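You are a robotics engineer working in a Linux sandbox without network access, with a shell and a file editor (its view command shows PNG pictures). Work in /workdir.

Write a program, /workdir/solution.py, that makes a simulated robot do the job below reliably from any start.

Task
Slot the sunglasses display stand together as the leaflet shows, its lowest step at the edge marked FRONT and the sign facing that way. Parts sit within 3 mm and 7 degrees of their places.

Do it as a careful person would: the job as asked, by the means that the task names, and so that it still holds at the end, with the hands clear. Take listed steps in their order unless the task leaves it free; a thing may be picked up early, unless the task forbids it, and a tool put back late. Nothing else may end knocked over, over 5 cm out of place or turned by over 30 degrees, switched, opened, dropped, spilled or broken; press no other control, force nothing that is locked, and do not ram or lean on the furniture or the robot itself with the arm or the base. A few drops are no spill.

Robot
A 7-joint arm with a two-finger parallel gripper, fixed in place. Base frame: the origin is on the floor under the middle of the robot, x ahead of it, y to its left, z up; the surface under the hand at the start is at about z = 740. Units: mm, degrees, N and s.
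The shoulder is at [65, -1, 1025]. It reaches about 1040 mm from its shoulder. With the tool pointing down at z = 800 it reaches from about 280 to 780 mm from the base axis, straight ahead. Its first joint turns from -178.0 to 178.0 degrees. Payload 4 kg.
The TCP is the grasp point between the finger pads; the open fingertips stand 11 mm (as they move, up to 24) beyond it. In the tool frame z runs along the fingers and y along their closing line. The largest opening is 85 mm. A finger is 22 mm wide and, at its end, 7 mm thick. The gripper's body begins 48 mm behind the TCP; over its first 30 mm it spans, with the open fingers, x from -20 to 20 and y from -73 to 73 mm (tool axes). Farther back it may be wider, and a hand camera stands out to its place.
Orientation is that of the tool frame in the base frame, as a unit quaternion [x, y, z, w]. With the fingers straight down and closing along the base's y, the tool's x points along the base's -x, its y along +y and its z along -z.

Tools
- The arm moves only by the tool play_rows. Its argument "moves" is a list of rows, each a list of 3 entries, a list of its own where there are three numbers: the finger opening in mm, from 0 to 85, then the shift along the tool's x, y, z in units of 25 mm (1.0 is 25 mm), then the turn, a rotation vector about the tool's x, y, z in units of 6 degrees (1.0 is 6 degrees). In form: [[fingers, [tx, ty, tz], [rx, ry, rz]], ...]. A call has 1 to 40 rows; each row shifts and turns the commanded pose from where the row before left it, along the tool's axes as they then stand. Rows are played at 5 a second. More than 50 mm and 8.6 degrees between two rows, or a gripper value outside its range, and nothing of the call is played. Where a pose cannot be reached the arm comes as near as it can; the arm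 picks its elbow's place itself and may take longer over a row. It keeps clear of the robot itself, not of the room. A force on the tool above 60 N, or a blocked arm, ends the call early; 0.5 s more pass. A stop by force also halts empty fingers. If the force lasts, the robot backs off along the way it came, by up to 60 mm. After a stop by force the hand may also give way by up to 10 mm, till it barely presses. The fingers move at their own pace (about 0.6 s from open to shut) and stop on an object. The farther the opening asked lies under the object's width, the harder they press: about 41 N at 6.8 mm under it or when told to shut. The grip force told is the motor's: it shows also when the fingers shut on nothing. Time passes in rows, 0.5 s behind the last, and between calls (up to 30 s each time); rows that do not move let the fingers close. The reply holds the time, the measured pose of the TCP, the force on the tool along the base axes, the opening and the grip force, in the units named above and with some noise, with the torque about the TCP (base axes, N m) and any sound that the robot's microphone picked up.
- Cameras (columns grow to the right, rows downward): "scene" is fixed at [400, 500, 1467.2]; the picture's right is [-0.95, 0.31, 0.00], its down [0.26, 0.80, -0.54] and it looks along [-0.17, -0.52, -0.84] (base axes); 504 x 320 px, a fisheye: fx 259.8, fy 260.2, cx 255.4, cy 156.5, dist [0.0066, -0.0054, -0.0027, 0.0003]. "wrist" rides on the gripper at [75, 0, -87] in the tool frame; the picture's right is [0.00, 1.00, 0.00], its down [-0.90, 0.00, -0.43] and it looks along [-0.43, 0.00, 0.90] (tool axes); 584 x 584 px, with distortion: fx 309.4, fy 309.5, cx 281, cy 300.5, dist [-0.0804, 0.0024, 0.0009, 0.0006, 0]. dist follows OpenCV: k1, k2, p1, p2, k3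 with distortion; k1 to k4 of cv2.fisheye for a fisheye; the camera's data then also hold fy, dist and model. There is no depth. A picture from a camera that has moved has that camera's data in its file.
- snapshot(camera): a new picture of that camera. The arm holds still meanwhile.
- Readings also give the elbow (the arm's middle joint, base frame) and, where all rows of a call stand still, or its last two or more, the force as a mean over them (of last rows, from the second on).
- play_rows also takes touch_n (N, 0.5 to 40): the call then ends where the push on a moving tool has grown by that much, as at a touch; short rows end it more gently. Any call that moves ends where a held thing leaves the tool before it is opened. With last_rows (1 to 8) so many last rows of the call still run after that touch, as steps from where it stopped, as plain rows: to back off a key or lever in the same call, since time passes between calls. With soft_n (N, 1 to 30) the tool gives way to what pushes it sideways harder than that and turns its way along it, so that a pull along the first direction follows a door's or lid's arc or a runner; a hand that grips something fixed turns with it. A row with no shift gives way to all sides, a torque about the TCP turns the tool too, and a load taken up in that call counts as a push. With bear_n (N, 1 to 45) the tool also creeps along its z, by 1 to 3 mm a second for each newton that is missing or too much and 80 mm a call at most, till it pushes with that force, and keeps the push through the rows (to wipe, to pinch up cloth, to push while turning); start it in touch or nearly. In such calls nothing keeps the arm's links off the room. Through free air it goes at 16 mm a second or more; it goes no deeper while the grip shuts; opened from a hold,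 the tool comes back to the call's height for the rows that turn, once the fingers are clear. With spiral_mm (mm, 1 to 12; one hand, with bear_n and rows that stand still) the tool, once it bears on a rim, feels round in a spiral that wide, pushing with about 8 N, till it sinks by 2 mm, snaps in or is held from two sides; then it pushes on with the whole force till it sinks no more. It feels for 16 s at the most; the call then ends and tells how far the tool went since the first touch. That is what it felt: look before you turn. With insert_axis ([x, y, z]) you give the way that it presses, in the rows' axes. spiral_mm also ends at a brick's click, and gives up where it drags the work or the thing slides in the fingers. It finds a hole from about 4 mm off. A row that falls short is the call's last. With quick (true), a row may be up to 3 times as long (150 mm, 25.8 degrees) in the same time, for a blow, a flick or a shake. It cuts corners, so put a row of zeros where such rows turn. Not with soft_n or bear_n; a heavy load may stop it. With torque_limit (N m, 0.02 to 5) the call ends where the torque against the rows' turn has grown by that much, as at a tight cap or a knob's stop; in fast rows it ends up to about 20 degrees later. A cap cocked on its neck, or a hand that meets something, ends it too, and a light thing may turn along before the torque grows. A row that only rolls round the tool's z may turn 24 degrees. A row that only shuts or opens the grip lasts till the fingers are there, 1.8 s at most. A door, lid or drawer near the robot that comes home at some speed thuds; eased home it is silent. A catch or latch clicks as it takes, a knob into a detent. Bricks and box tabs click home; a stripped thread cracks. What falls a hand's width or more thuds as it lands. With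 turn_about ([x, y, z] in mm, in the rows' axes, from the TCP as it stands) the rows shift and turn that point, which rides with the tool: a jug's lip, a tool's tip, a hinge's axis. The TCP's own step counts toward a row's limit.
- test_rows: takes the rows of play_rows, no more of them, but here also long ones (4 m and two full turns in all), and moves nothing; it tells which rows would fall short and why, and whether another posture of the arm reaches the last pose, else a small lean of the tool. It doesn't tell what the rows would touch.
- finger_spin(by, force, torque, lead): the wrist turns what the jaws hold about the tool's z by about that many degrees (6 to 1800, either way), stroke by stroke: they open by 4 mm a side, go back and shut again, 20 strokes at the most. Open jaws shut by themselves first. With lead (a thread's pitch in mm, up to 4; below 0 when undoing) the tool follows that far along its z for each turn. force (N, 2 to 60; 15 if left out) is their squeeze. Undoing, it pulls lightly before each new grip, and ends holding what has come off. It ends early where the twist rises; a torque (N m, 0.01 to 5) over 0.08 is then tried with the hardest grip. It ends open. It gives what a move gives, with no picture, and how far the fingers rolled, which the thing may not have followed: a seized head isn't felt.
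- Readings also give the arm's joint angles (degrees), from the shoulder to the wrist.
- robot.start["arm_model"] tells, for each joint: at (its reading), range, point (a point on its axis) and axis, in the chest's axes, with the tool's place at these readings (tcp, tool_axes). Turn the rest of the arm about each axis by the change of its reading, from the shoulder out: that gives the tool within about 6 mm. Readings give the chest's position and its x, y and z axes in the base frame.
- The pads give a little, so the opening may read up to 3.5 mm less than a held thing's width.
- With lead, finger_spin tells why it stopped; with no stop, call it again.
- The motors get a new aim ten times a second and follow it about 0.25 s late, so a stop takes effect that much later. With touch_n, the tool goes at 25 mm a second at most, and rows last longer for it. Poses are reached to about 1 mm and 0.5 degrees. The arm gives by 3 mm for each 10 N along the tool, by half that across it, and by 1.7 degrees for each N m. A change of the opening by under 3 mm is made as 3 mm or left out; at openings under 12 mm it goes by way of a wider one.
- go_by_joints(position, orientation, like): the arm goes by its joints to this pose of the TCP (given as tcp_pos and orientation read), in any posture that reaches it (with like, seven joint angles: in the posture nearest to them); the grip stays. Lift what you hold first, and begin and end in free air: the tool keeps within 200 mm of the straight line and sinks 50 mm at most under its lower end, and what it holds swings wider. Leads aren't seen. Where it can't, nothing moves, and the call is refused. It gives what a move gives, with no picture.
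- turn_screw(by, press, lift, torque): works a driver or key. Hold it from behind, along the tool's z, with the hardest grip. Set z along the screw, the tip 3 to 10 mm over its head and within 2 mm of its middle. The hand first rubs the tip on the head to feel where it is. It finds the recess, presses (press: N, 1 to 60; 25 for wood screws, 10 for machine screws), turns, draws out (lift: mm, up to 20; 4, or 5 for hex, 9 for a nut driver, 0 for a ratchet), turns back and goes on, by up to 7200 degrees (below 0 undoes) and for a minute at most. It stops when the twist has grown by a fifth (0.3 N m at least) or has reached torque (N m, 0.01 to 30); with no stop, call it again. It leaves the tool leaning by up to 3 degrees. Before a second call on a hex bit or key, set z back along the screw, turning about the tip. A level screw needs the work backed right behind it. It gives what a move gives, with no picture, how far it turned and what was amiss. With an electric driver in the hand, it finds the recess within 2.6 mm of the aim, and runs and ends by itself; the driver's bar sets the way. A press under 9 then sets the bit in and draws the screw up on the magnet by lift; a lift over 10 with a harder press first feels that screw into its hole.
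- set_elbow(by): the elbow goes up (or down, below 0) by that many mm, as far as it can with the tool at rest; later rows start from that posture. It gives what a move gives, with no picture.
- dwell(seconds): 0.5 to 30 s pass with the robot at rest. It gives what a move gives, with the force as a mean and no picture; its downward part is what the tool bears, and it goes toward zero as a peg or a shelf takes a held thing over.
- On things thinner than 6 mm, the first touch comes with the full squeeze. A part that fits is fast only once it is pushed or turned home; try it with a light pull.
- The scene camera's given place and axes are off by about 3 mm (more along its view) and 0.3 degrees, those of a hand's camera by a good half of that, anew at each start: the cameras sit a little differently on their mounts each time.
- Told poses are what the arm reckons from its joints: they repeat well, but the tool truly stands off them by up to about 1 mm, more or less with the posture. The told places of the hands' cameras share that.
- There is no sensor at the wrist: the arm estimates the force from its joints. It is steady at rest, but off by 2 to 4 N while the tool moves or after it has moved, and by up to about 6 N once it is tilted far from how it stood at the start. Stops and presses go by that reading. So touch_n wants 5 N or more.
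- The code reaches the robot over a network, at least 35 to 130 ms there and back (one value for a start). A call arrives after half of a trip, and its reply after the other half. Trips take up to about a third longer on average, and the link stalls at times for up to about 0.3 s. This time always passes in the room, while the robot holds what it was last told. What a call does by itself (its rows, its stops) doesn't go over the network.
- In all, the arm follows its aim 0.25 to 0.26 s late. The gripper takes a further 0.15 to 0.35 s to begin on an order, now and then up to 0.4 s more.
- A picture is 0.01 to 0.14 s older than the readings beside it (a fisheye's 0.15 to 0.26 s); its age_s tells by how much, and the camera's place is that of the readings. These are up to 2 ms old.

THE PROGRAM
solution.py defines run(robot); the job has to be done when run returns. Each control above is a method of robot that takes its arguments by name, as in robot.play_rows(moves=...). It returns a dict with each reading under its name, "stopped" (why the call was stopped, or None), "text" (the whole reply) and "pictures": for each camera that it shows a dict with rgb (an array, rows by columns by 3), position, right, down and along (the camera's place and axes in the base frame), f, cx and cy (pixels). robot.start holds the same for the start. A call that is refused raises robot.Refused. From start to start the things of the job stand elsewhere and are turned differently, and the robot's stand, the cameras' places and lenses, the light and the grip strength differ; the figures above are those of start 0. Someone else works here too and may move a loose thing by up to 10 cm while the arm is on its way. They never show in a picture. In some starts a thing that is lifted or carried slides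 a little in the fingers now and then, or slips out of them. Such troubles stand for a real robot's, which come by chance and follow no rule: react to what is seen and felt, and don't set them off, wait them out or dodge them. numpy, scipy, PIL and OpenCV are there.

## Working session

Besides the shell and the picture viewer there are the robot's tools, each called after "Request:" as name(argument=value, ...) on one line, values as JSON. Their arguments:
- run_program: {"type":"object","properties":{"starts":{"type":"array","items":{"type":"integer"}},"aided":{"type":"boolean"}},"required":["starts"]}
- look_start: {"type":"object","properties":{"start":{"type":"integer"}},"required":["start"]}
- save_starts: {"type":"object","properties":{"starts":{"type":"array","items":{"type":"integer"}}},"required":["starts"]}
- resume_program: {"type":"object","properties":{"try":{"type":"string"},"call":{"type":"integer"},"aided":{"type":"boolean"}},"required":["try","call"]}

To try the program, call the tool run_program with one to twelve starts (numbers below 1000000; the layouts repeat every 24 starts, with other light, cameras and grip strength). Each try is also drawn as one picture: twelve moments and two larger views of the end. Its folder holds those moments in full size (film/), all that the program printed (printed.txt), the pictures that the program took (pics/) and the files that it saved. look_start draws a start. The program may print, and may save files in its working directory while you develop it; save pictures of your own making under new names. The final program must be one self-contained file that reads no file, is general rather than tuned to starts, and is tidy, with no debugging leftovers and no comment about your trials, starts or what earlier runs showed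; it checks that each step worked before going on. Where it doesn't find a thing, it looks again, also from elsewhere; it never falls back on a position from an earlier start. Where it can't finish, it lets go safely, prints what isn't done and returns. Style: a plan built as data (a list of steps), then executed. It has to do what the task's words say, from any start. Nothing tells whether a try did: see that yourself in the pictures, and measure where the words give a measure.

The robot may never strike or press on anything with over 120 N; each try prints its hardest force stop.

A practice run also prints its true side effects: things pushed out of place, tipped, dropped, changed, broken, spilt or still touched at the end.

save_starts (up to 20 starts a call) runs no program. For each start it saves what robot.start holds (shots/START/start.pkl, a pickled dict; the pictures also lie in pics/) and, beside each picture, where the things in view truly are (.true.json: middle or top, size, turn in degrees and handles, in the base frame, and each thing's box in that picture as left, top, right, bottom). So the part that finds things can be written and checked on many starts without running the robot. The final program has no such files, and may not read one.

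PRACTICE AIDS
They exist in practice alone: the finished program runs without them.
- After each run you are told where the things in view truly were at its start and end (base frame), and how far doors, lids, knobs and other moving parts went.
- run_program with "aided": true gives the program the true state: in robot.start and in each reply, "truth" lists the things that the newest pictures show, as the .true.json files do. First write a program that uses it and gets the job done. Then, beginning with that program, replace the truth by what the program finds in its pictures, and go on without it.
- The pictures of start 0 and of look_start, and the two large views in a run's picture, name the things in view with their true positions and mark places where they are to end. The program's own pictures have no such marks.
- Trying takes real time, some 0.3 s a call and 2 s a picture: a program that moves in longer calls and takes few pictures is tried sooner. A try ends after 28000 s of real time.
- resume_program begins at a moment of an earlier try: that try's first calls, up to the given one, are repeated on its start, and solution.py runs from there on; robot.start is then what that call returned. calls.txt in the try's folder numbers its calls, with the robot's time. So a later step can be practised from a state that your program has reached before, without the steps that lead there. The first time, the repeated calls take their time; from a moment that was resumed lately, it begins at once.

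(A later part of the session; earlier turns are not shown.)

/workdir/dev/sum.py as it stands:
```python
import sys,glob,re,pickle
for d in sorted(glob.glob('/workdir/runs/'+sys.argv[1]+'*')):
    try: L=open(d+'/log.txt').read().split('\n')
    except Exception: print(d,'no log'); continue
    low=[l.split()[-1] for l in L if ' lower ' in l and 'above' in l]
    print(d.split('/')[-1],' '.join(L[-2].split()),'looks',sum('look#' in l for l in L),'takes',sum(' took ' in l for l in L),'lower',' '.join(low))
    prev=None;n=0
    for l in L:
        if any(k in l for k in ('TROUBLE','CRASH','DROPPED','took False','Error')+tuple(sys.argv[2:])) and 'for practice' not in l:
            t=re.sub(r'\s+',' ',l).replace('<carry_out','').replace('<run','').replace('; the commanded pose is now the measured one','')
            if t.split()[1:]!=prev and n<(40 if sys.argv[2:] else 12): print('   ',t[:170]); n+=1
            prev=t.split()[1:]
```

```bash
cd /workdir/dev; python3 sum.py 044 LEANT | grep -v "practice" | cut -c1-150 | head -50; grep "transfer\|DROPPED\|settle side" ../runs/044_start5/log.txt | sed 's/  */ /g' | cut -c1-170 | head -14; grep -h "transfer\|DROPPED\|TROUBLE\|DONE" ../runs/044_start8/log.txt ../runs/044_start22/log.txt | sed 's/  */ /g; s/tcp in part.*to / to /' | cut -c1-130
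```

```text
044_start0 607.2 END 2 looks 58 takes 8 lower 1.3 1.5 1.0 0.8 1.5
     58.5 DROPPED at [ 198. 631. 1002.] 0.20
     295.6 DROPPED at [ 224. 517. 1096.] 0.52
044_start11 382.8 END 2 looks 38 takes 4 lower 1.2 0.8
     64.9 DROPPED at [ 236. 510. 1002.] 0.21
     231.5 DROPPED at [ 430. 357. 1112.] 0.65
044_start14 332.7 END 2 looks 35 takes 5 lower 0.1 1.0 1.6
     60.0 DROPPED at [ 263. 564. 1029.] 0.47
     231.9 DROPPED at [ 459. 400. 1046.] 0.74
044_start19 396.9 END 2 looks 43 takes 5 lower 3.1 1.3
     64.6 DROPPED at [260. 611. 956.] 0.09
     137.5 TROUBLE expect_load<take<carry<advance the side is not in the fingers
     269.9 DROPPED at [ 293. 477. 1086.] 0.57
044_start20 359.9 END 2 looks 35 takes 5 lower 1.6 -0.1 1.5
     71.1 DROPPED at [ 408. 542. 1010.] 0.45
     263.9 DROPPED at [ 497. 362. 1046.] 0.74
044_start22 573.9 END 2 looks 57 takes 7 lower -0.1 -0.2 0.9 1.4 0.0
     72.0 DROPPED at [651. 125. 988.] 0.78
     178.3 TROUBLE accept<put<carry<advance the side does not sit in its place
     395.9 DROPPED at [ 550. 166. 1042.] 0.38
044_start250 626.8 END 2 looks 59 takes 8 lower 3.1 2.3 0.7 -0.4 1.6
     79.3 DROPPED at [406. 575. 977.] 0.91
     151.6 TROUBLE reach<follow<travel<aim_at a move was stopped in row 2: the held thing left the tool
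     421.9 DROPPED at [ 482. 467. 1008.] 0.88
044_start3 726.9 END 2 looks 64 takes 8 lower 3.3 0.1 0.9 0.7 0.4
     71.0 DROPPED at [368. 615. 963.] 0.94
     288.8 DROPPED at [402. 528. 978.] 0.82
     562.6 TROUBLE accept<put<carry<advance the side does not sit in its place
044_start5 2952.4 END 0 looks 245 takes 1 lower 
     71.0 DROPPED at [ 489. 504. 1046.] 0.69
     120.9 TROUBLE advance there is no way to take the side
     742.2 TROUBLE advance a side is not in sight
     796.2 TROUBLE advance there is no way to take the side
    1206.5 TROUBLE advance a side is not in sight
    2023.9 TROUBLE advance there is no way to take the side
    2536.9 TROUBLE advance a side is not in sight
    2861.8 TROUBLE advance there is no way to take the side
044_start8 975.5 END 2 looks 78 takes 10 lower 1.9 1.9 -0.0 0.8 2.0 11.5 10.6 10.2 10.1 11.0 10.6 0.5 1.1
     87.5 DROPPED at [ 509. 473. 1050.] 0.74
     313.9 DROPPED at [ 439. 412. 1064.] 0.44
     556.1 TROUBLE accept<put<carry<advance the side does not sit in its place
     840.6 TROUBLE put<carry<advance the side does not go into its place
 42.4 transfer left side lean [15. -0.] > [15. 0.] w 24 40 tcp in part [ 66. -1. 162.] lift [ 0. 0. 32.] to stand [427. 463. 747.] up [0. 0. 1.]
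 71.0 DROPPED at [ 489. 504. 1046.] 0.69
 102.2 settle side False [280.4 669.7 837.5] up [-0.01 -0.01 1. ]
 120.9 settle side True [280. 669.6 837.3] up [ 0. -0. 1.]
 120.9 no transfer left side
 120.9 no transfer left side
 172.5 settle side True [279.5 669.7 837.9] up [-0. -0. 1.]
 172.5 no transfer left side
 172.5 no transfer left side
 212.0 settle side False [279.3 668.9 837.3] up [ 0. -0. 1.]
 227.5 settle side True [279.9 670.3 837.5] up [0. 0. 1.]
 227.5 no transfer left side
 227.5 no transfer left side
 271.9 settle side False [279.4 669.4 839. ] up [0.01 0. 1. ]
 43.0 transfer left side lean [25. -0.] > [25. 0.] w 24 40  to stand [427. 462. 747.] up [0. 0. 1.]
 87.5 DROPPED at [ 509. 473. 1050.] 0.74
 87.5 TROUBLE travel<aim_at<put<carry dropped for practice
 147.3 transfer left side lean [-40. -9.] > [50. 0.] w 54 68  to table [542. 418. 761.] up [ 0. -1. 0.]
 211.8 transfer left side lean [-45. 0.] > [45. -0.] w 68 82  to stand [427. 463. 747.] up [0. 0. 1.]
 275.6 DONE left side
 275.6 transfer right side lean [20. 0.] > [20. 0.] w 24 40  to stand [526. 363. 747.] up [0. 0. 1.]
 313.9 DROPPED at [ 439. 412. 1064.] 0.44
 313.9 TROUBLE travel<aim_at<put<carry dropped for practice
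 415.1 transfer left side lean [14. 0.] > [14. 0.] w 54 68  to ROUGH [543. 237. 826.] up [-0.9 -0.4 0. ]
 415.1 slow transfer 18.0
 490.2 transfer left side lean [19. 0.] > [15. 0.] w 24 40  to stand [427. 461. 747.] up [0. 0. 1.]
 556.1 TROUBLE accept<put<carry<advance the side does not sit in its place
 610.2 transfer left side lean [21. 0.] > [25. 0.] w 24 40  to stand [426. 463. 747.] up [0. 0. 1.]
 647.7 DONE left side
 671.0 transfer right side lean [-9. -3.] > [-15. 0.] w 68 82  to table [433. 422. 761.] up [ 0. -1. 0.]
 728.6 transfer right side lean [50. -0.] > [-40. -0.] w 68 82  to stand [526. 363. 747.] up [0. 0. 1.]
 840.6 TROUBLE put<carry<advance<carry_out the side does not go into its place
 908.9 transfer right side lean [20. 0.] > [20. 0.] w 24 40  to stand [525. 363. 747.] up [0. 0. 1.]
 955.9 DONE right side
 42.4 transfer left side lean [20. 0.] > [20. 0.] w 24 40  to stand [528. 125. 747.] up [0. 0. 1.]
 72.0 DROPPED at [651. 125. 988.] 0.78
 72.0 TROUBLE travel<aim_at<put<carry dropped for practice
 105.6 transfer left side lean [ 30. -12.] > [30. 0.] w 24 40  to stand [527. 124. 747.] up [0. 0. 1.]
 178.3 TROUBLE accept<put<carry<advance the side does not sit in its place
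 221.0 transfer left side lean [28. 0.] > [25. 0.] w 24 40  to stand [527. 125. 747.] up [0. 0. 1.]
 300.6 TROUBLE accept<put<carry<advance the side does not sit in its place
 337.0 transfer left side lean [-1. -0.] > [-5. 0.] w 24 40  to stand [528. 124. 747.] up [0. 0. 1.]
 370.7 DONE left side
 370.7 transfer right side lean [20. 0.] > [20. 0.] w 24 40  to stand [529. -16. 747.] up [0. 0. 1.]
 395.9 DROPPED at [ 550. 166. 1042.] 0.38
 395.9 TROUBLE travel<aim_at<put<carry dropped for practice
 434.5 transfer right side lean [ 1. -11.] > [0. 0.] w 68 82  to table [477. 12. 761.] up [ 0. -1. 0.]
 507.3 transfer right side lean [-20. 0.] > [70. -0.] w 68 82  to stand [528. -15. 747.] up [0. 0. 1.]
 548.9 DONE right side
```

View /workdir/runs/044_start5/film.png

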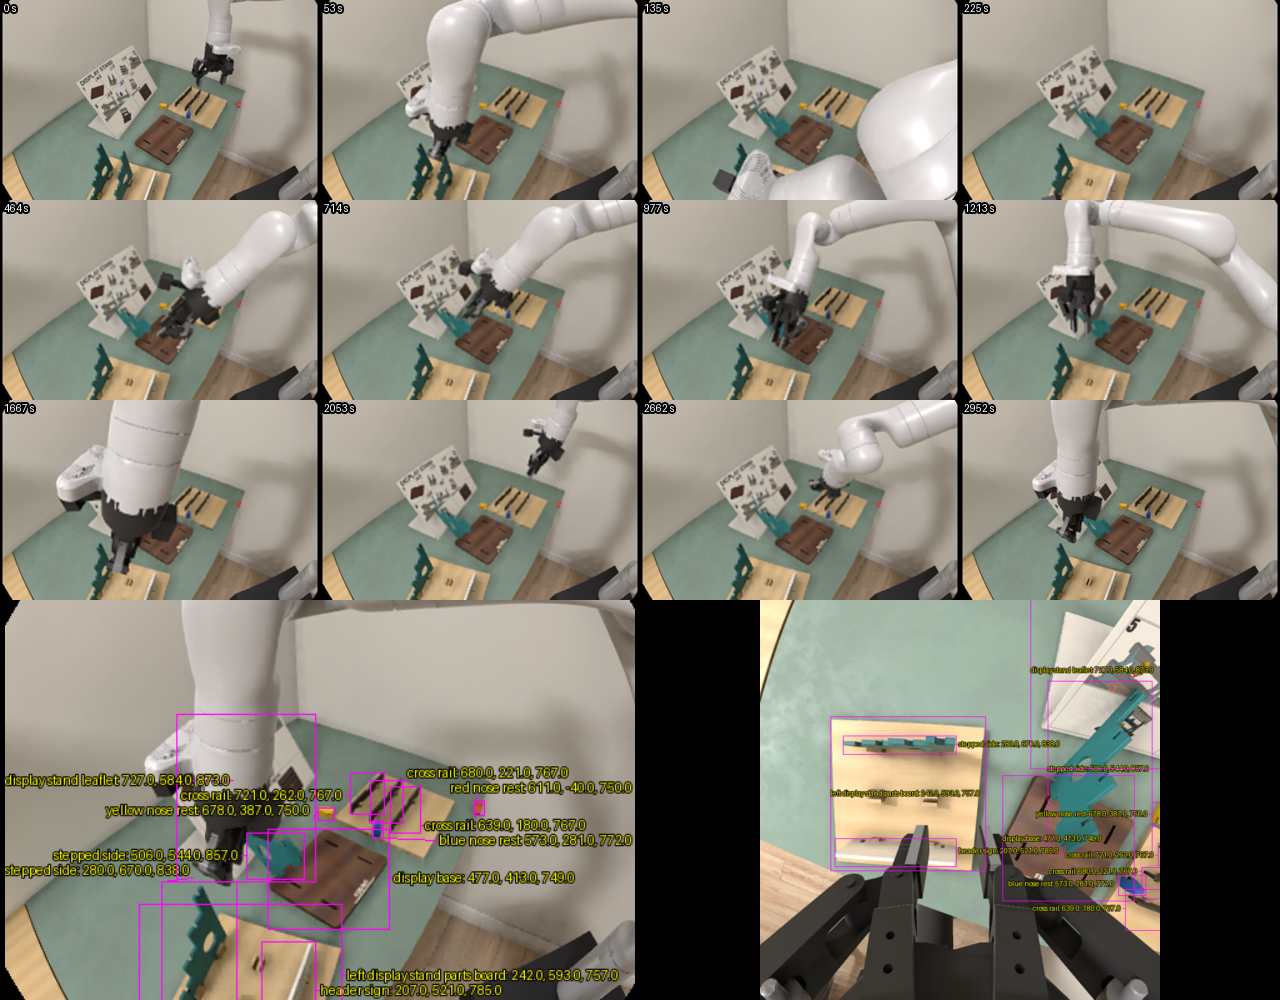

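```bash
cd /workdir; awk 'length>110 {print FILENAME": "FNR": "$0}' src/*.py; wc -l src/*.py; cat dev/mk.sh
```

```text
src/55_moves.py: 100:         """Spots in free holders, for a plate upright or on one of its ends; a side may use the base's slots."""
    19 src/00_head.py
   190 src/10_geometry.py
   171 src/20_kit.py
   186 src/30_vision.py
   279 src/35_finding.py
   195 src/40_arm.py
    98 src/45_plan.py
   237 src/50_scene.py
   260 src/55_moves.py
   499 src/60_survey.py
   305 src/70_job.py
  2439 total
#!/bin/bash
# mk.sh [final | drop indices, e.g. 0 3 8] [upto=N]
cd /workdir
python3 - "$@" <<'Q'
import glob,sys
s='\n\n\n'.join(open(f).read().strip('\n') for f in sorted(glob.glob('src/*.py')))+'\n'
if 'final' not in sys.argv:
    s+='\n_DROPS=%r\n'%[int(a) for a in sys.argv[1:] if a.isdigit()]
    s+=''.join('PLAN_%s\n'%a for a in sys.argv[1:] if '=' in a)+open('dev/debug.py').read()
open('solution.py','w').write(s); compile(s,'solution.py','exec'); print(len(s.split('\n')),'lines')
Q
```

```bash
cd /workdir; cat src/00_head.py src/20_kit.py src/70_job.py
```

```text
"""Slots the sunglasses display stand together."""

import collections
import contextlib
import functools
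import itertools

import cv2
import numpy as np
from scipy.ndimage import gaussian_filter1d, grey_dilation
from scipy.sparse.csgraph import dijkstra
from scipy.spatial import ConvexHull
from scipy.spatial.transform import Rotation


class Trouble(Exception):
    """A step did not work out; it may be tried again."""


# ---------------------------------------------------------------- the kit
# Each part's frame has x along its length, y through its thickness, z up from its foot.

TABLE_Z = 740.0
HALF = 3.0
BASE_TOP = 18.0
BOARD_TOP = 12.0
SPAN = 70.0
TAB = 13.2
STEPS = ((-78, -56, 53.5), (-34, -12, 91.5), (10, 32, 129.5), (54, 66, 171.5))
NOTCH_HALF = 3.6
SIDE_NOTCH = 14.0
CROSS_NOTCH = 16.0
SEAT = 22.0
REST_SLOT = 12.0
SIDE_FOOT = 6.6
CROSS_FOOT = -29.1

# A holder on a parts board: two pairs of blocks at -x and x, along a slot at y.
Holder = collections.namedtuple("Holder", "x y half height")
RAIL_HOLDERS = [Holder(50, y, 7, 10) for y in (-20, 38, 96)]
SIDE_HOLDERS = [Holder(45, y, 12, 22) for y in (5, 85)]
SIGN_HOLDERS = [Holder(50, -80, 7, 10)]


def make_base():
    corners = ((93, 76), (-93, 76), (-93, -76), (93, -76))
    outline = [p for k, c in enumerate(corners) for p in arc(c, 12, 90 * k, 90 * k + 90)]
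    edges = ring([(x, y, BASE_TOP) for x, y in outline])
    for x, y in itertools.product((-SPAN, SPAN), (-45, 45)):
        edges += ring([(x + 3.6 * i, y + 18.7 * j, BASE_TOP)
                       for i, j in ((-1, -1), (1, -1), (1, 1), (-1, 1))])
    solids = [box((-105, 105), (-88, 88), (0, SIDE_FOOT))]
    solids += [box(xs, (-88, 88), (0, BASE_TOP)) for xs in ((-105, -73.6), (-66.4, 66.4), (73.6, 105))]
    solids += [box((-105, 105), ys, (0, BASE_TOP)) for ys in ((-88, -63.7), (-26.3, 26.3), (63.7, 88))]
    return Shape(edges, solids, 4.0)


def make_side():
    outline, across, solids = [], [], []
    ends = [first for first, _, _ in STEPS[1:]] + [78]
    for (first, notch, top), last in zip(STEPS, ends):
        floor, left, right = top - SIDE_NOTCH, notch - NOTCH_HALF, notch + NOTCH_HALF
        outline += [(first, top), (left - 1, top), (left, top - 3), (left, floor),
                    (right, floor), (right, top - 3), (right + 1, top), (last, top)]
        across += [(first, top), (left - 1, top), (right + 1, top)]
        solids += [box((first, left), (-HALF, HALF), (TAB, top)),
                   box((right, min(last + 1, 78)), (-HALF, HALF), (TAB, top)),
                   box((first, 78), (-HALF, HALF), (TAB, floor))]
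    foot = [(78, TAB), (63, TAB), (63, 3), (61, 0), (29, 0), (27, 3), (27, TAB)]
    solids += [box((x - 18, x + 18), (-HALF, HALF), (0, TAB + 1)) for x in (-45, 45)]
    return Plate(outline + mirrored(foot), HALF, across + [(78, STEPS[-1][2])], solids,
                 [arc((36, 61), 20, 0, 360, 18)[:-1]])


def make_cross(height, radius, seat):
    """A rail or the sign: a plate with two notches from below, and a seat on top or none."""
    left, right = SPAN - NOTCH_HALF, SPAN + NOTCH_HALF
    half = [(left - 1, 0), (left, 3), (left, CROSS_NOTCH), (right, CROSS_NOTCH), (right, 3),
            (right + 1, 0)] + arc((92 - radius, radius), radius, -90, 0, 2)
    half += arc((92 - radius, height - radius), radius, 0, 90, 3)
    across = [(92 - 0.03 * radius, height - 0.8 * radius)]
    if seat:
        half += [(13, height), (12, height - 2), (12, SEAT)]
        across += [(13, height)]
    top = [(92, height - radius), (92 - radius, height)]
    solids = [box((-left, left), (-HALF, HALF), (0, SEAT if seat else height))]
    for way in (-1, 1):
        inner = 12 if seat else 0
        solids += [prism([(way * x, z) for x, z in piece], HALF) for piece in (
            [(inner, height), (inner, CROSS_NOTCH), (92, CROSS_NOTCH)] + top,
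            [(right, 0), (92 - radius, 0), (92, radius), (92, CROSS_NOTCH + 1), (right, CROSS_NOTCH + 1)])]
    return Plate(mirrored(half), HALF, mirrored(across), solids)


def make_rest():
    """A slotted block under a wedge that overhangs it a little; its two gables are flat."""
    half = [(10.2, 0), (10.2, 17.5), (10.9, 19.2), (4, 38.7), (2.8, 39.8)]
    edges = plate_edges(mirrored(half), 9.75, mirrored([(10.8, 18.6), (3.5, 39.5)]))
    slot = mirrored([(9.75, 0), (3.9, 0), (3.4, 2), (3.4, REST_SLOT)])
    for x in (-10.2, 10.2):
        points = [(x, y, z) for y, z in slot]
        edges += list(zip(points, points[1:]))
    return Shape(edges, [prism(mirrored(half[:2] + [(10.2, 20)]), 9.75),
                         prism(mirrored([(10.3, 17.7)] + half[2:]), 9.75)], 2.0)


def make_board(holders):
    """A parts board with blocks that hold plates upright."""
    def rim(xs, ys, z):
        return ring([(xs[i], ys[j], z) for i, j in ((0, 0), (1, 0), (1, 1), (0, 1))])

    solids = [box((-125, 125), (-125, 125), (0, BOARD_TOP))]
    edges = rim((-125, 125), (-125, 125), BOARD_TOP)
    for (x, y, half, height), i, j in itertools.product(holders, (-1, 1), (-1, 1)):
        xs, ys = (i * x - half, i * x + half), (y + j * 3.6, y + j * 11.6)
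        solids.append(box(xs, ys, (BOARD_TOP, BOARD_TOP + height)))
        edges += rim(xs, ys, BOARD_TOP + height)
    return Shape(edges, solids, 5.0)


def make_leaflet():
    """A folded sheet that stands like a tent; its frame lies in the middle of its front foot."""
    front = ring([(-210, 0, 0), (210, 0, 0), (210, 96, 265), (-210, 96, 265)])
    tent = [(x, y, z) for x in (-210, 210) for y, z in ((0, 0), (96, 265), (193, 0))]
    return Shape(front, [np.array(tent, float)], 8.0)


def stance(shape, turn):
    """The pose in which a shape, so turned, rests on a level with its middle over the origin."""
    turned = pose(turn=turn)
    x, y, _ = apply(turned, shape.middle)
    return shifted(turned, (-x, -y, -apply(turned, shape.corners)[:, 2].min()))


LEAFLET = make_leaflet()
BASE = make_base()
SIDE = make_side()
RAIL = make_cross(30, 3, seat=True)
SIGN = make_cross(66, 5, seat=False)
REST = make_rest()
REST_STANCES = [stance(REST, turn) for turn in ((0, 0, 0), (90, 0, 0), (0, 90, 0), (0, 109, 0))]
RAIL_BOARD = make_board(RAIL_HOLDERS)
SIDE_BOARD = make_board(SIGN_HOLDERS + SIDE_HOLDERS)


# ---------------------------------------------------------------- the hand

MOUNT = pose_of(Rotation.from_matrix([[0, -0.9027, -0.4302], [1, 0, 0], [0, -0.4302, 0.9027]])
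                .as_matrix(), (74.7, 1.55, -88.3))
PAD_LENGTH = 37.5


def fingertip(opening):
    """How far the fingertips stand beyond the TCP."""
    return min(np.sqrt(57.15 ** 2 - (opening / 2 - 4.9) ** 2) - 32.1, 24.0)


@functools.cache
def hand_shape(opening):
    """The fingers, their links and the palm, with the rims of the pads as edges."""
    inner, tip = opening / 2, fingertip(opening)
    edges, solids = [], [box((-20, 20), (-40, 40), (-80, -48))]
    for way in (-1, 1):
        def piece(half, outline):
            return np.array([(x, way * y, z) for x in (-half, half) for y, z in outline])

        root = tip - PAD_LENGTH
        solids += [
            piece(11, [(inner, tip), (inner + 7, tip), (inner + 7, root), (inner, root)]),
            piece(8, [(inner, tip - 3), (inner + 12, tip - 3), (inner + 16, root), (inner, root)]),
            piece(19.5, [(inner + 1, root - 2), (inner + 15, root), (19, -70), (5, -70)]),
            piece(14, [(inner + 4, root), (inner + 30, root - 6), (inner + 33, root - 14),
                       (62 + inner / 4, -78), (10, -78)])]
        edges += ring([(x, way * inner, z) for x, z in ((11, root), (11, tip), (-11, tip), (-11, root))])
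    return Shape(edges, solids, 2.0)


def drum(radius, zs):
    return np.array([(x, y, z) for x, y in arc((0, 0), radius, 0, 360, 10)[:-1] for z in zs])


HAND_BULK = [drum(43, (-78, -90)), drum(55, (-81, -110)), drum(50, (-110, -350)),
             apply(MOUNT, box((-26, 26), (-26, 26), (-34, 4))),
             box((30, 85), (-26, 26), (-150, -105)), box((30, 90), (-52, 52), (-215, -150))]


@functools.cache
def hand_hull(opening):
    """The whole hand, with its camera and the wrist behind it."""
    return Shape([], hand_shape(opening).solids + HAND_BULK)
# ---------------------------------------------------------------- building

MOVES_PER_STEP = 24
TROUBLES_PER_STEP = 14
TIME_LIMIT = 4000.0
# Where a part is tried, one after the other: along its length and across it.
STAND_NUDGES = ((0, 0), (0, 0), (0.9, 0.6), (-0.9, -0.6), (0.9, -0.6), (-0.9, 0.6))
HOLDER_NUDGES = [(0, across) for across in (0, 0.9, -0.9, 1.8, -1.8, 2.7, -2.7)]


class Builder:
    """Carries out the steps of a plan."""

    def __init__(self, robot):
        self.arm = Arm(robot)
        self.scene = Scene(self.arm.model)
        self.planner = Planner(self.scene)
        self.eyes = Surveyor(self.arm, self.scene)
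        self.failures = (Trouble, robot.Refused, ValueError, LookupError, cv2.error)

    def undone(self, plan):
        return [step for step in plan if step.name not in self.scene.built]

    def carry_out(self, plan):
        """Works on the first step that is not done, until a look at the whole stand finds none."""
        moves, troubles, surveyed = collections.Counter(), collections.Counter(), False
        while self.undone(plan) or not surveyed:
            step = (self.undone(plan) or plan[-1:])[0]
            if (moves[step.name] == MOVES_PER_STEP or troubles[step.name] == TROUBLES_PER_STEP
                    or self.arm.reading["clock"] > TIME_LIMIT):
                return
            try:
                if surveyed:
                    moves[step.name] += 1
                    self.advance(step)
                    surveyed = bool(self.undone(plan))
                else:
                    self.free_hand()
                    self.eyes.survey()
                    surveyed = True
            except self.failures as trouble:
                print(f"{step.name}: {trouble}")
                troubles[step.name] += 1
                surveyed = False

    def advance(self, step):
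        """Moves the step's part once: into the stand, or to where it can be grasped better."""
        scene = self.scene
        if scene.missing(step.kind) > 0:
            raise Trouble(f"a {step.kind.name} is not in sight")
        parts = sorted((part for part in scene.loose if part.kind is step.kind),
                       key=lambda part: (part.upright, np.linalg.norm(part.middle - scene.base.middle)))
        for part in self.planner.blockers(step) or parts:
            self.study(part)
            if part.kind is step.kind and scene.is_home(step, part.place):
                return self.accept(part, step)
            if transfer := self.planner.transfer(part, step):
                return self.carry(part, transfer)
        raise Trouble(f"there is no way to take the {step.kind.name}")

    def carry(self, part, transfer):
        """Takes a part to a spot; hand poses that lead to trouble are shunned from then on."""
        hand, spot = transfer.grasp.hand, transfer.spot
        tools = [part.place @ hand]
        try:
            if self.reach_for(part, transfer):
                self.take(part, transfer)
                tools.append(spot.place @ hand)
                self.put(part, spot)
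        except self.failures:
            self.planner.shunned += tools
            raise
        if spot.rough:
            self.planner.shunned += tools

    def study(self, part):
        """Looks closely at a part and at its neighbours, as far as they are only roughly known."""
        for other in [other for other in self.scene.loose if not other.measured]:
            if other is part or clearance(other.shape, other.place, [(part.shape, part.place)], 40) < 35:
                self.eyes.inspect(other)
        self.scene.ghosts.clear()

    def accept(self, part, step):
        """Counts a part to the stand once a picture shows it in its place.

        A rest gets a look from the front, since from the hand's side a tipped one looks much the same.
        """
        self.scene.loose.remove(part)
        part.step, self.scene.built[step.name] = step, part
        if not self.eyes.confirm(part, [] if part.shape is REST else [self.arm.look()]):
            del self.scene.built[step.name]
            self.scene.loose.append(part)
            raise Trouble(f"the {part.kind.name} does not sit in its place")
        self.planner.shunned.clear()

    # ---- taking a part

    def reach_for(self, part, transfer):
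        """Brings the open hand near the part; tells whether a last look bears the grasp out."""
        (grasp, lift, _, tip), planned = transfer, part.place
        self.arm.grip(grasp.opening)
        self.eyes.travel(planned @ tip @ grasp.hand @ pose(-APPROACH * Z))
        view = self.arm.look()
        in_holder = part.upright and part.shape is not REST
        doubt = (3, 2.5, 0.1, 1, 0.1, 1) if in_holder else (0.8, 0.8, 0.15, 0.2, 0.2, 0.8)
        match = self.eyes.measure([part], [view], doubt, least=0.55)
        part.measured = match.good and match.score > 0.8
        self.eyes.watch_rests(view)
        return (part in self.scene.loose and part.measured and gap(planned, part.place)[0] < 8
                and self.planner.station_room(part, part.place @ tip, grasp, lift) > 0.5)

    def take(self, part, transfer):
        """Grips the part and lifts it; a leaning plate is first set upright, lest it jam in its slot."""
        (grasp, lift, spot, tip), arm, scene = transfer, self.arm, self.scene
        tool = part.place @ tip @ grasp.hand
        arm.move(tool @ pose(-46 * Z))
        arm.feel(tool, 4.5)
        if gap(arm.tool, tool)[0] > 2.5:
            raise Trouble(f"the fingers met something on the way to the {part.kind.name}")
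        if grasp.grazes:
            self.graze(grasp)
        arm.grip(0)
        scene.loose.remove(part)
        part.grasp, part.hold, scene.load = grasp, inverse(arm.tool) @ part.place @ tip, part
        if spot.rough:
            part.grasp = grasp._replace(width=max(round(arm.opening), 2 * HALF))
        else:
            part.hold[1, 3] -= (part.hold @ grasp.hand)[1, 3]
        self.expect_load()
        if part.stands and not grasp.grazes and gap(tip, pose())[1] < 1:
            arm.feel(part.leaned(0) @ inverse(part.hold), 2, 2 * TOUCH)
        self.lift(part, lift)
        self.expect_load()

    def lift(self, part, shift):
        """Lifts a gripped part, and puts it back if it is caught or takes its holder along."""
        arm, start = self.arm, self.arm.aim
        holders = [thing for thing in self.scene.fixtures.values() if thing.shape in TOPS and part.stands
                   and clearance(part.shape, part.place, [(thing.shape, thing.place)], 3) < 2]
        if part.on_end:
            arm.play([start @ pose(aside * Y) for aside in (2, 2, -2, -2, 1.2, -1.2, 0)])
        shares = (0.25, 0.5, 0.75, 1) if part.on_end else (1,)
        if (any(arm.feel(shifted(start, share * shift), 6, 2 * TOUCH) for share in shares)
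                or any(self.eyes.has_moved(holder, arm.look()) for holder in holders)):
            arm.feel(start, 4, 2 * TOUCH)
            self.release(part)
            raise Trouble(f"the {part.kind.name} is caught on something")

    def graze(self, grasp):
        """Feels for the ground, and sets the fingers so that they close just above it."""
        arm, growth = self.arm, fingertip(grasp.width) - fingertip(grasp.opening)
        arm.feel(shifted(arm.aim @ pose(growth * Z), -5 * Z), 1.5)
        arm.settle(shifted(arm.tool @ pose(-growth * Z), 0.7 * Z))

    def expect_load(self):
        part = self.scene.load
        if not self.arm.holds(part.grasp.width):
            raise Trouble(f"the {part.kind.name} is not in the fingers")

    def release(self, part):
        self.arm.grip(part.grasp.opening)
        self.arm.rest(1.0)
        part.place, part.measured, self.scene.load = self.arm.tool @ part.hold, False, None
        self.scene.loose.append(part)
        self.arm.reach(self.arm.aim @ pose(-APPROACH * Z), 12)

    # ---- putting a part in or down

    def measure_hold(self, part, view):
        """Finds how the part sits in the fingers, between which it may have slid down or turned.

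        A rest is too small to show its distance from the camera, so it is allowed little sideways shift.
        """
        hiders, outcomes, points = self.eyes.hiders(view, part), [], 0
        pivot = view.tool @ pose(14 * Z, -leans_of(view.tool)[0] * Y)
        sideways = 0.6 if part.shape is REST else 5
        for slide, turn, start in ((0.15, 0.6, 0), (1.2, 2, 0), (5, 6, 0), (5, 6, 15), (5, 6, -15)):
            place = pivot @ pose(turn=start * Y) @ inverse(pivot) @ view.tool @ part.hold
            doubt = (min(slide, sideways), 0.25, slide, 0.5, turn, 0.4)
            move, match = fit([(view, part.shape, place, hiders)], doubt, pivot)
            points = points or match.points or 1
            score = ((match.share + 0.3 * match.worst) * min(match.points / points, 1) ** 0.4
                     - 0.04 * min(len(outcomes), 3))
            outcomes.append(Outcome(score, inverse(view.tool) @ move @ place))
            if score > 1.12 or len(outcomes) == 3 and ranked(outcomes)[0].score > 0.9:
                break
        score, hold = ranked(outcomes)[0]
        if score < 0.6:
            raise Trouble(f"the {part.kind.name} does not show in the fingers")
        part.hold = hold

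    def measure_spot(self, spot, view):
        """Corrects the places of the things that make up a spot, as this view shows them."""
        carriers = [thing for thing, _ in spot.ties]
        if spot.step:
            if not self.eyes.measure(self.scene.stand, [view], (1.5, 1.5, 0, 0, 0, 0.5), least=0.5).good:
                raise Trouble("the stand is not where it was")
        elif spot.entry and self.eyes.has_moved(carriers[0], view):
            raise Trouble("the holder is not where it was")
        for part in [thing for thing in carriers if thing.step]:
            self.eyes.measure([part], [view], (0.4, 0.4, 0, 0, 0, 0), search=False)

    def aim_at(self, part, spot):
        """Holds the part just over its spot, as the camera shows both."""
        for _ in range(4):
            self.eyes.travel(shifted(spot.place, spot.rise) @ inverse(part.hold))
            self.expect_load()
            view = self.arm.look()
            self.measure_hold(part, view)
            self.measure_spot(spot, view)
            distance, angle = gap(view.tool @ part.hold, shifted(spot.place, spot.rise))
            if distance < 3.5 and angle < 2:
                return
        raise Trouble(f"the {part.kind.name} does not come to rest over its place")

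    def lower(self, home, spot):
        """Feels the held part down, with a light push wherever it stops; tells whether it went in.

        The height is judged loosely, since a picture tells least how deep the part sits in the fingers.
        """
        arm, lowest = self.arm, home[2, 3] - 12
        for _ in range(5):
            if not arm.feel(shifted(arm.aim, (lowest - arm.aim[2, 3]) * Z)):
                return False
            stop = arm.tool[2, 3]
            arm.glide(shifted(arm.aim, -4 * Z), 1.5)
            sunk = stop - arm.tool[2, 3]
            arm.glide(shifted(arm.aim, (arm.tool[2, 3] - 0.7 - arm.aim[2, 3]) * Z), 3)
            if sunk < 1.2 or arm.tool[2, 3] < lowest:
                break
        slack = 5 if self.scene.load.shape is REST else min(0.6 * spot.entry, 8)
        return lowest < arm.tool[2, 3] < home[2, 3] + slack

    def let_down(self, part):
        """Lets go of the part on whatever is below it, once that bears it."""
        arm = self.arm
        if not arm.feel(shifted(arm.aim, (TABLE_Z - arm.aim[2, 3]) * Z), 4):
            arm.stuck = True
            raise Trouble(f"the {part.kind.name} cannot be set down here")
        arm.glide(shifted(arm.aim, Z), 3)
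        self.release(part)

    def put(self, part, spot):
        arm = self.arm
        if spot.rough:
            self.eyes.travel(shifted(spot.place, spot.rise) @ inverse(part.hold))
            return self.let_down(part)
        for nudge in STAND_NUDGES if spot.step else HOLDER_NUDGES:
            self.aim_at(part, spot)
            home = spot.place @ pose((*nudge, 0)) @ inverse(part.hold)
            above = shifted(home, (spot.entry + 5) * Z)
            arm.move(shifted(home, spot.rise), 6)
            if not arm.feel(above, 4):
                arm.settle(above)
            if self.lower(home, spot) or not spot.entry:
                self.release(part)
                part.place = spot.place
                if spot.step:
                    self.accept(part, spot.step)
                return
            self.expect_load()
            arm.move(shifted(arm.aim, (home[2, 3] - arm.aim[2, 3]) * Z + spot.rise), 5)
        raise Trouble(f"the {part.kind.name} does not go into its place")

    # ---- getting out of trouble

    def free_hand(self):
        """Puts away whatever the hand holds, and gets it clear of the things around it."""
        arm, scene = self.arm, self.scene
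        if scene.load and not arm.holds(scene.load.grasp.width):
            arm.grip(min(max(arm.opening + 10, scene.load.grasp.opening), 85))
            scene.load = None
        if part := scene.load:
            with contextlib.suppress(Trouble):
                self.measure_hold(part, arm.look())
            spot = self.planner.refuge(part, arm.tool, part.setbacks > 0)
            part.setbacks += 1
            if spot is None or part.setbacks > 3:
                if arm.stuck:
                    self.eyes.unwind()
                self.let_down(part)
            else:
                self.put(part, spot)
        elif scene.table_frame is not None and scene.room(arm.aim, arm.opening, WAY_ROOM) < WAY_ROOM:
            arm.glide(arm.aim @ pose(-40 * Z), 8, touch_n=2 * TOUCH)
        arm.grip(LOOKING_OPENING)

    def withdraw(self):
        """Puts away or sets down anything still held, and takes the hand up."""
        arm, scene = self.arm, self.scene
        for _ in range(6):
            with contextlib.suppress(*self.failures):
                self.free_hand()
                if arm.tool[2, 3] < TABLE_Z + 250:
                    self.eyes.look_at(scene.base.middle, 440)
                return
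        arm.grip(scene.load.grasp.opening if scene.load else arm.order)


def run(robot):
    builder = Builder(robot)
    builder.carry_out(PLAN)
    builder.withdraw()
    undone = [step.name for step in builder.undone(PLAN)]
    print("Not done: " + ", ".join(undone) if undone else "The stand is built.")
```

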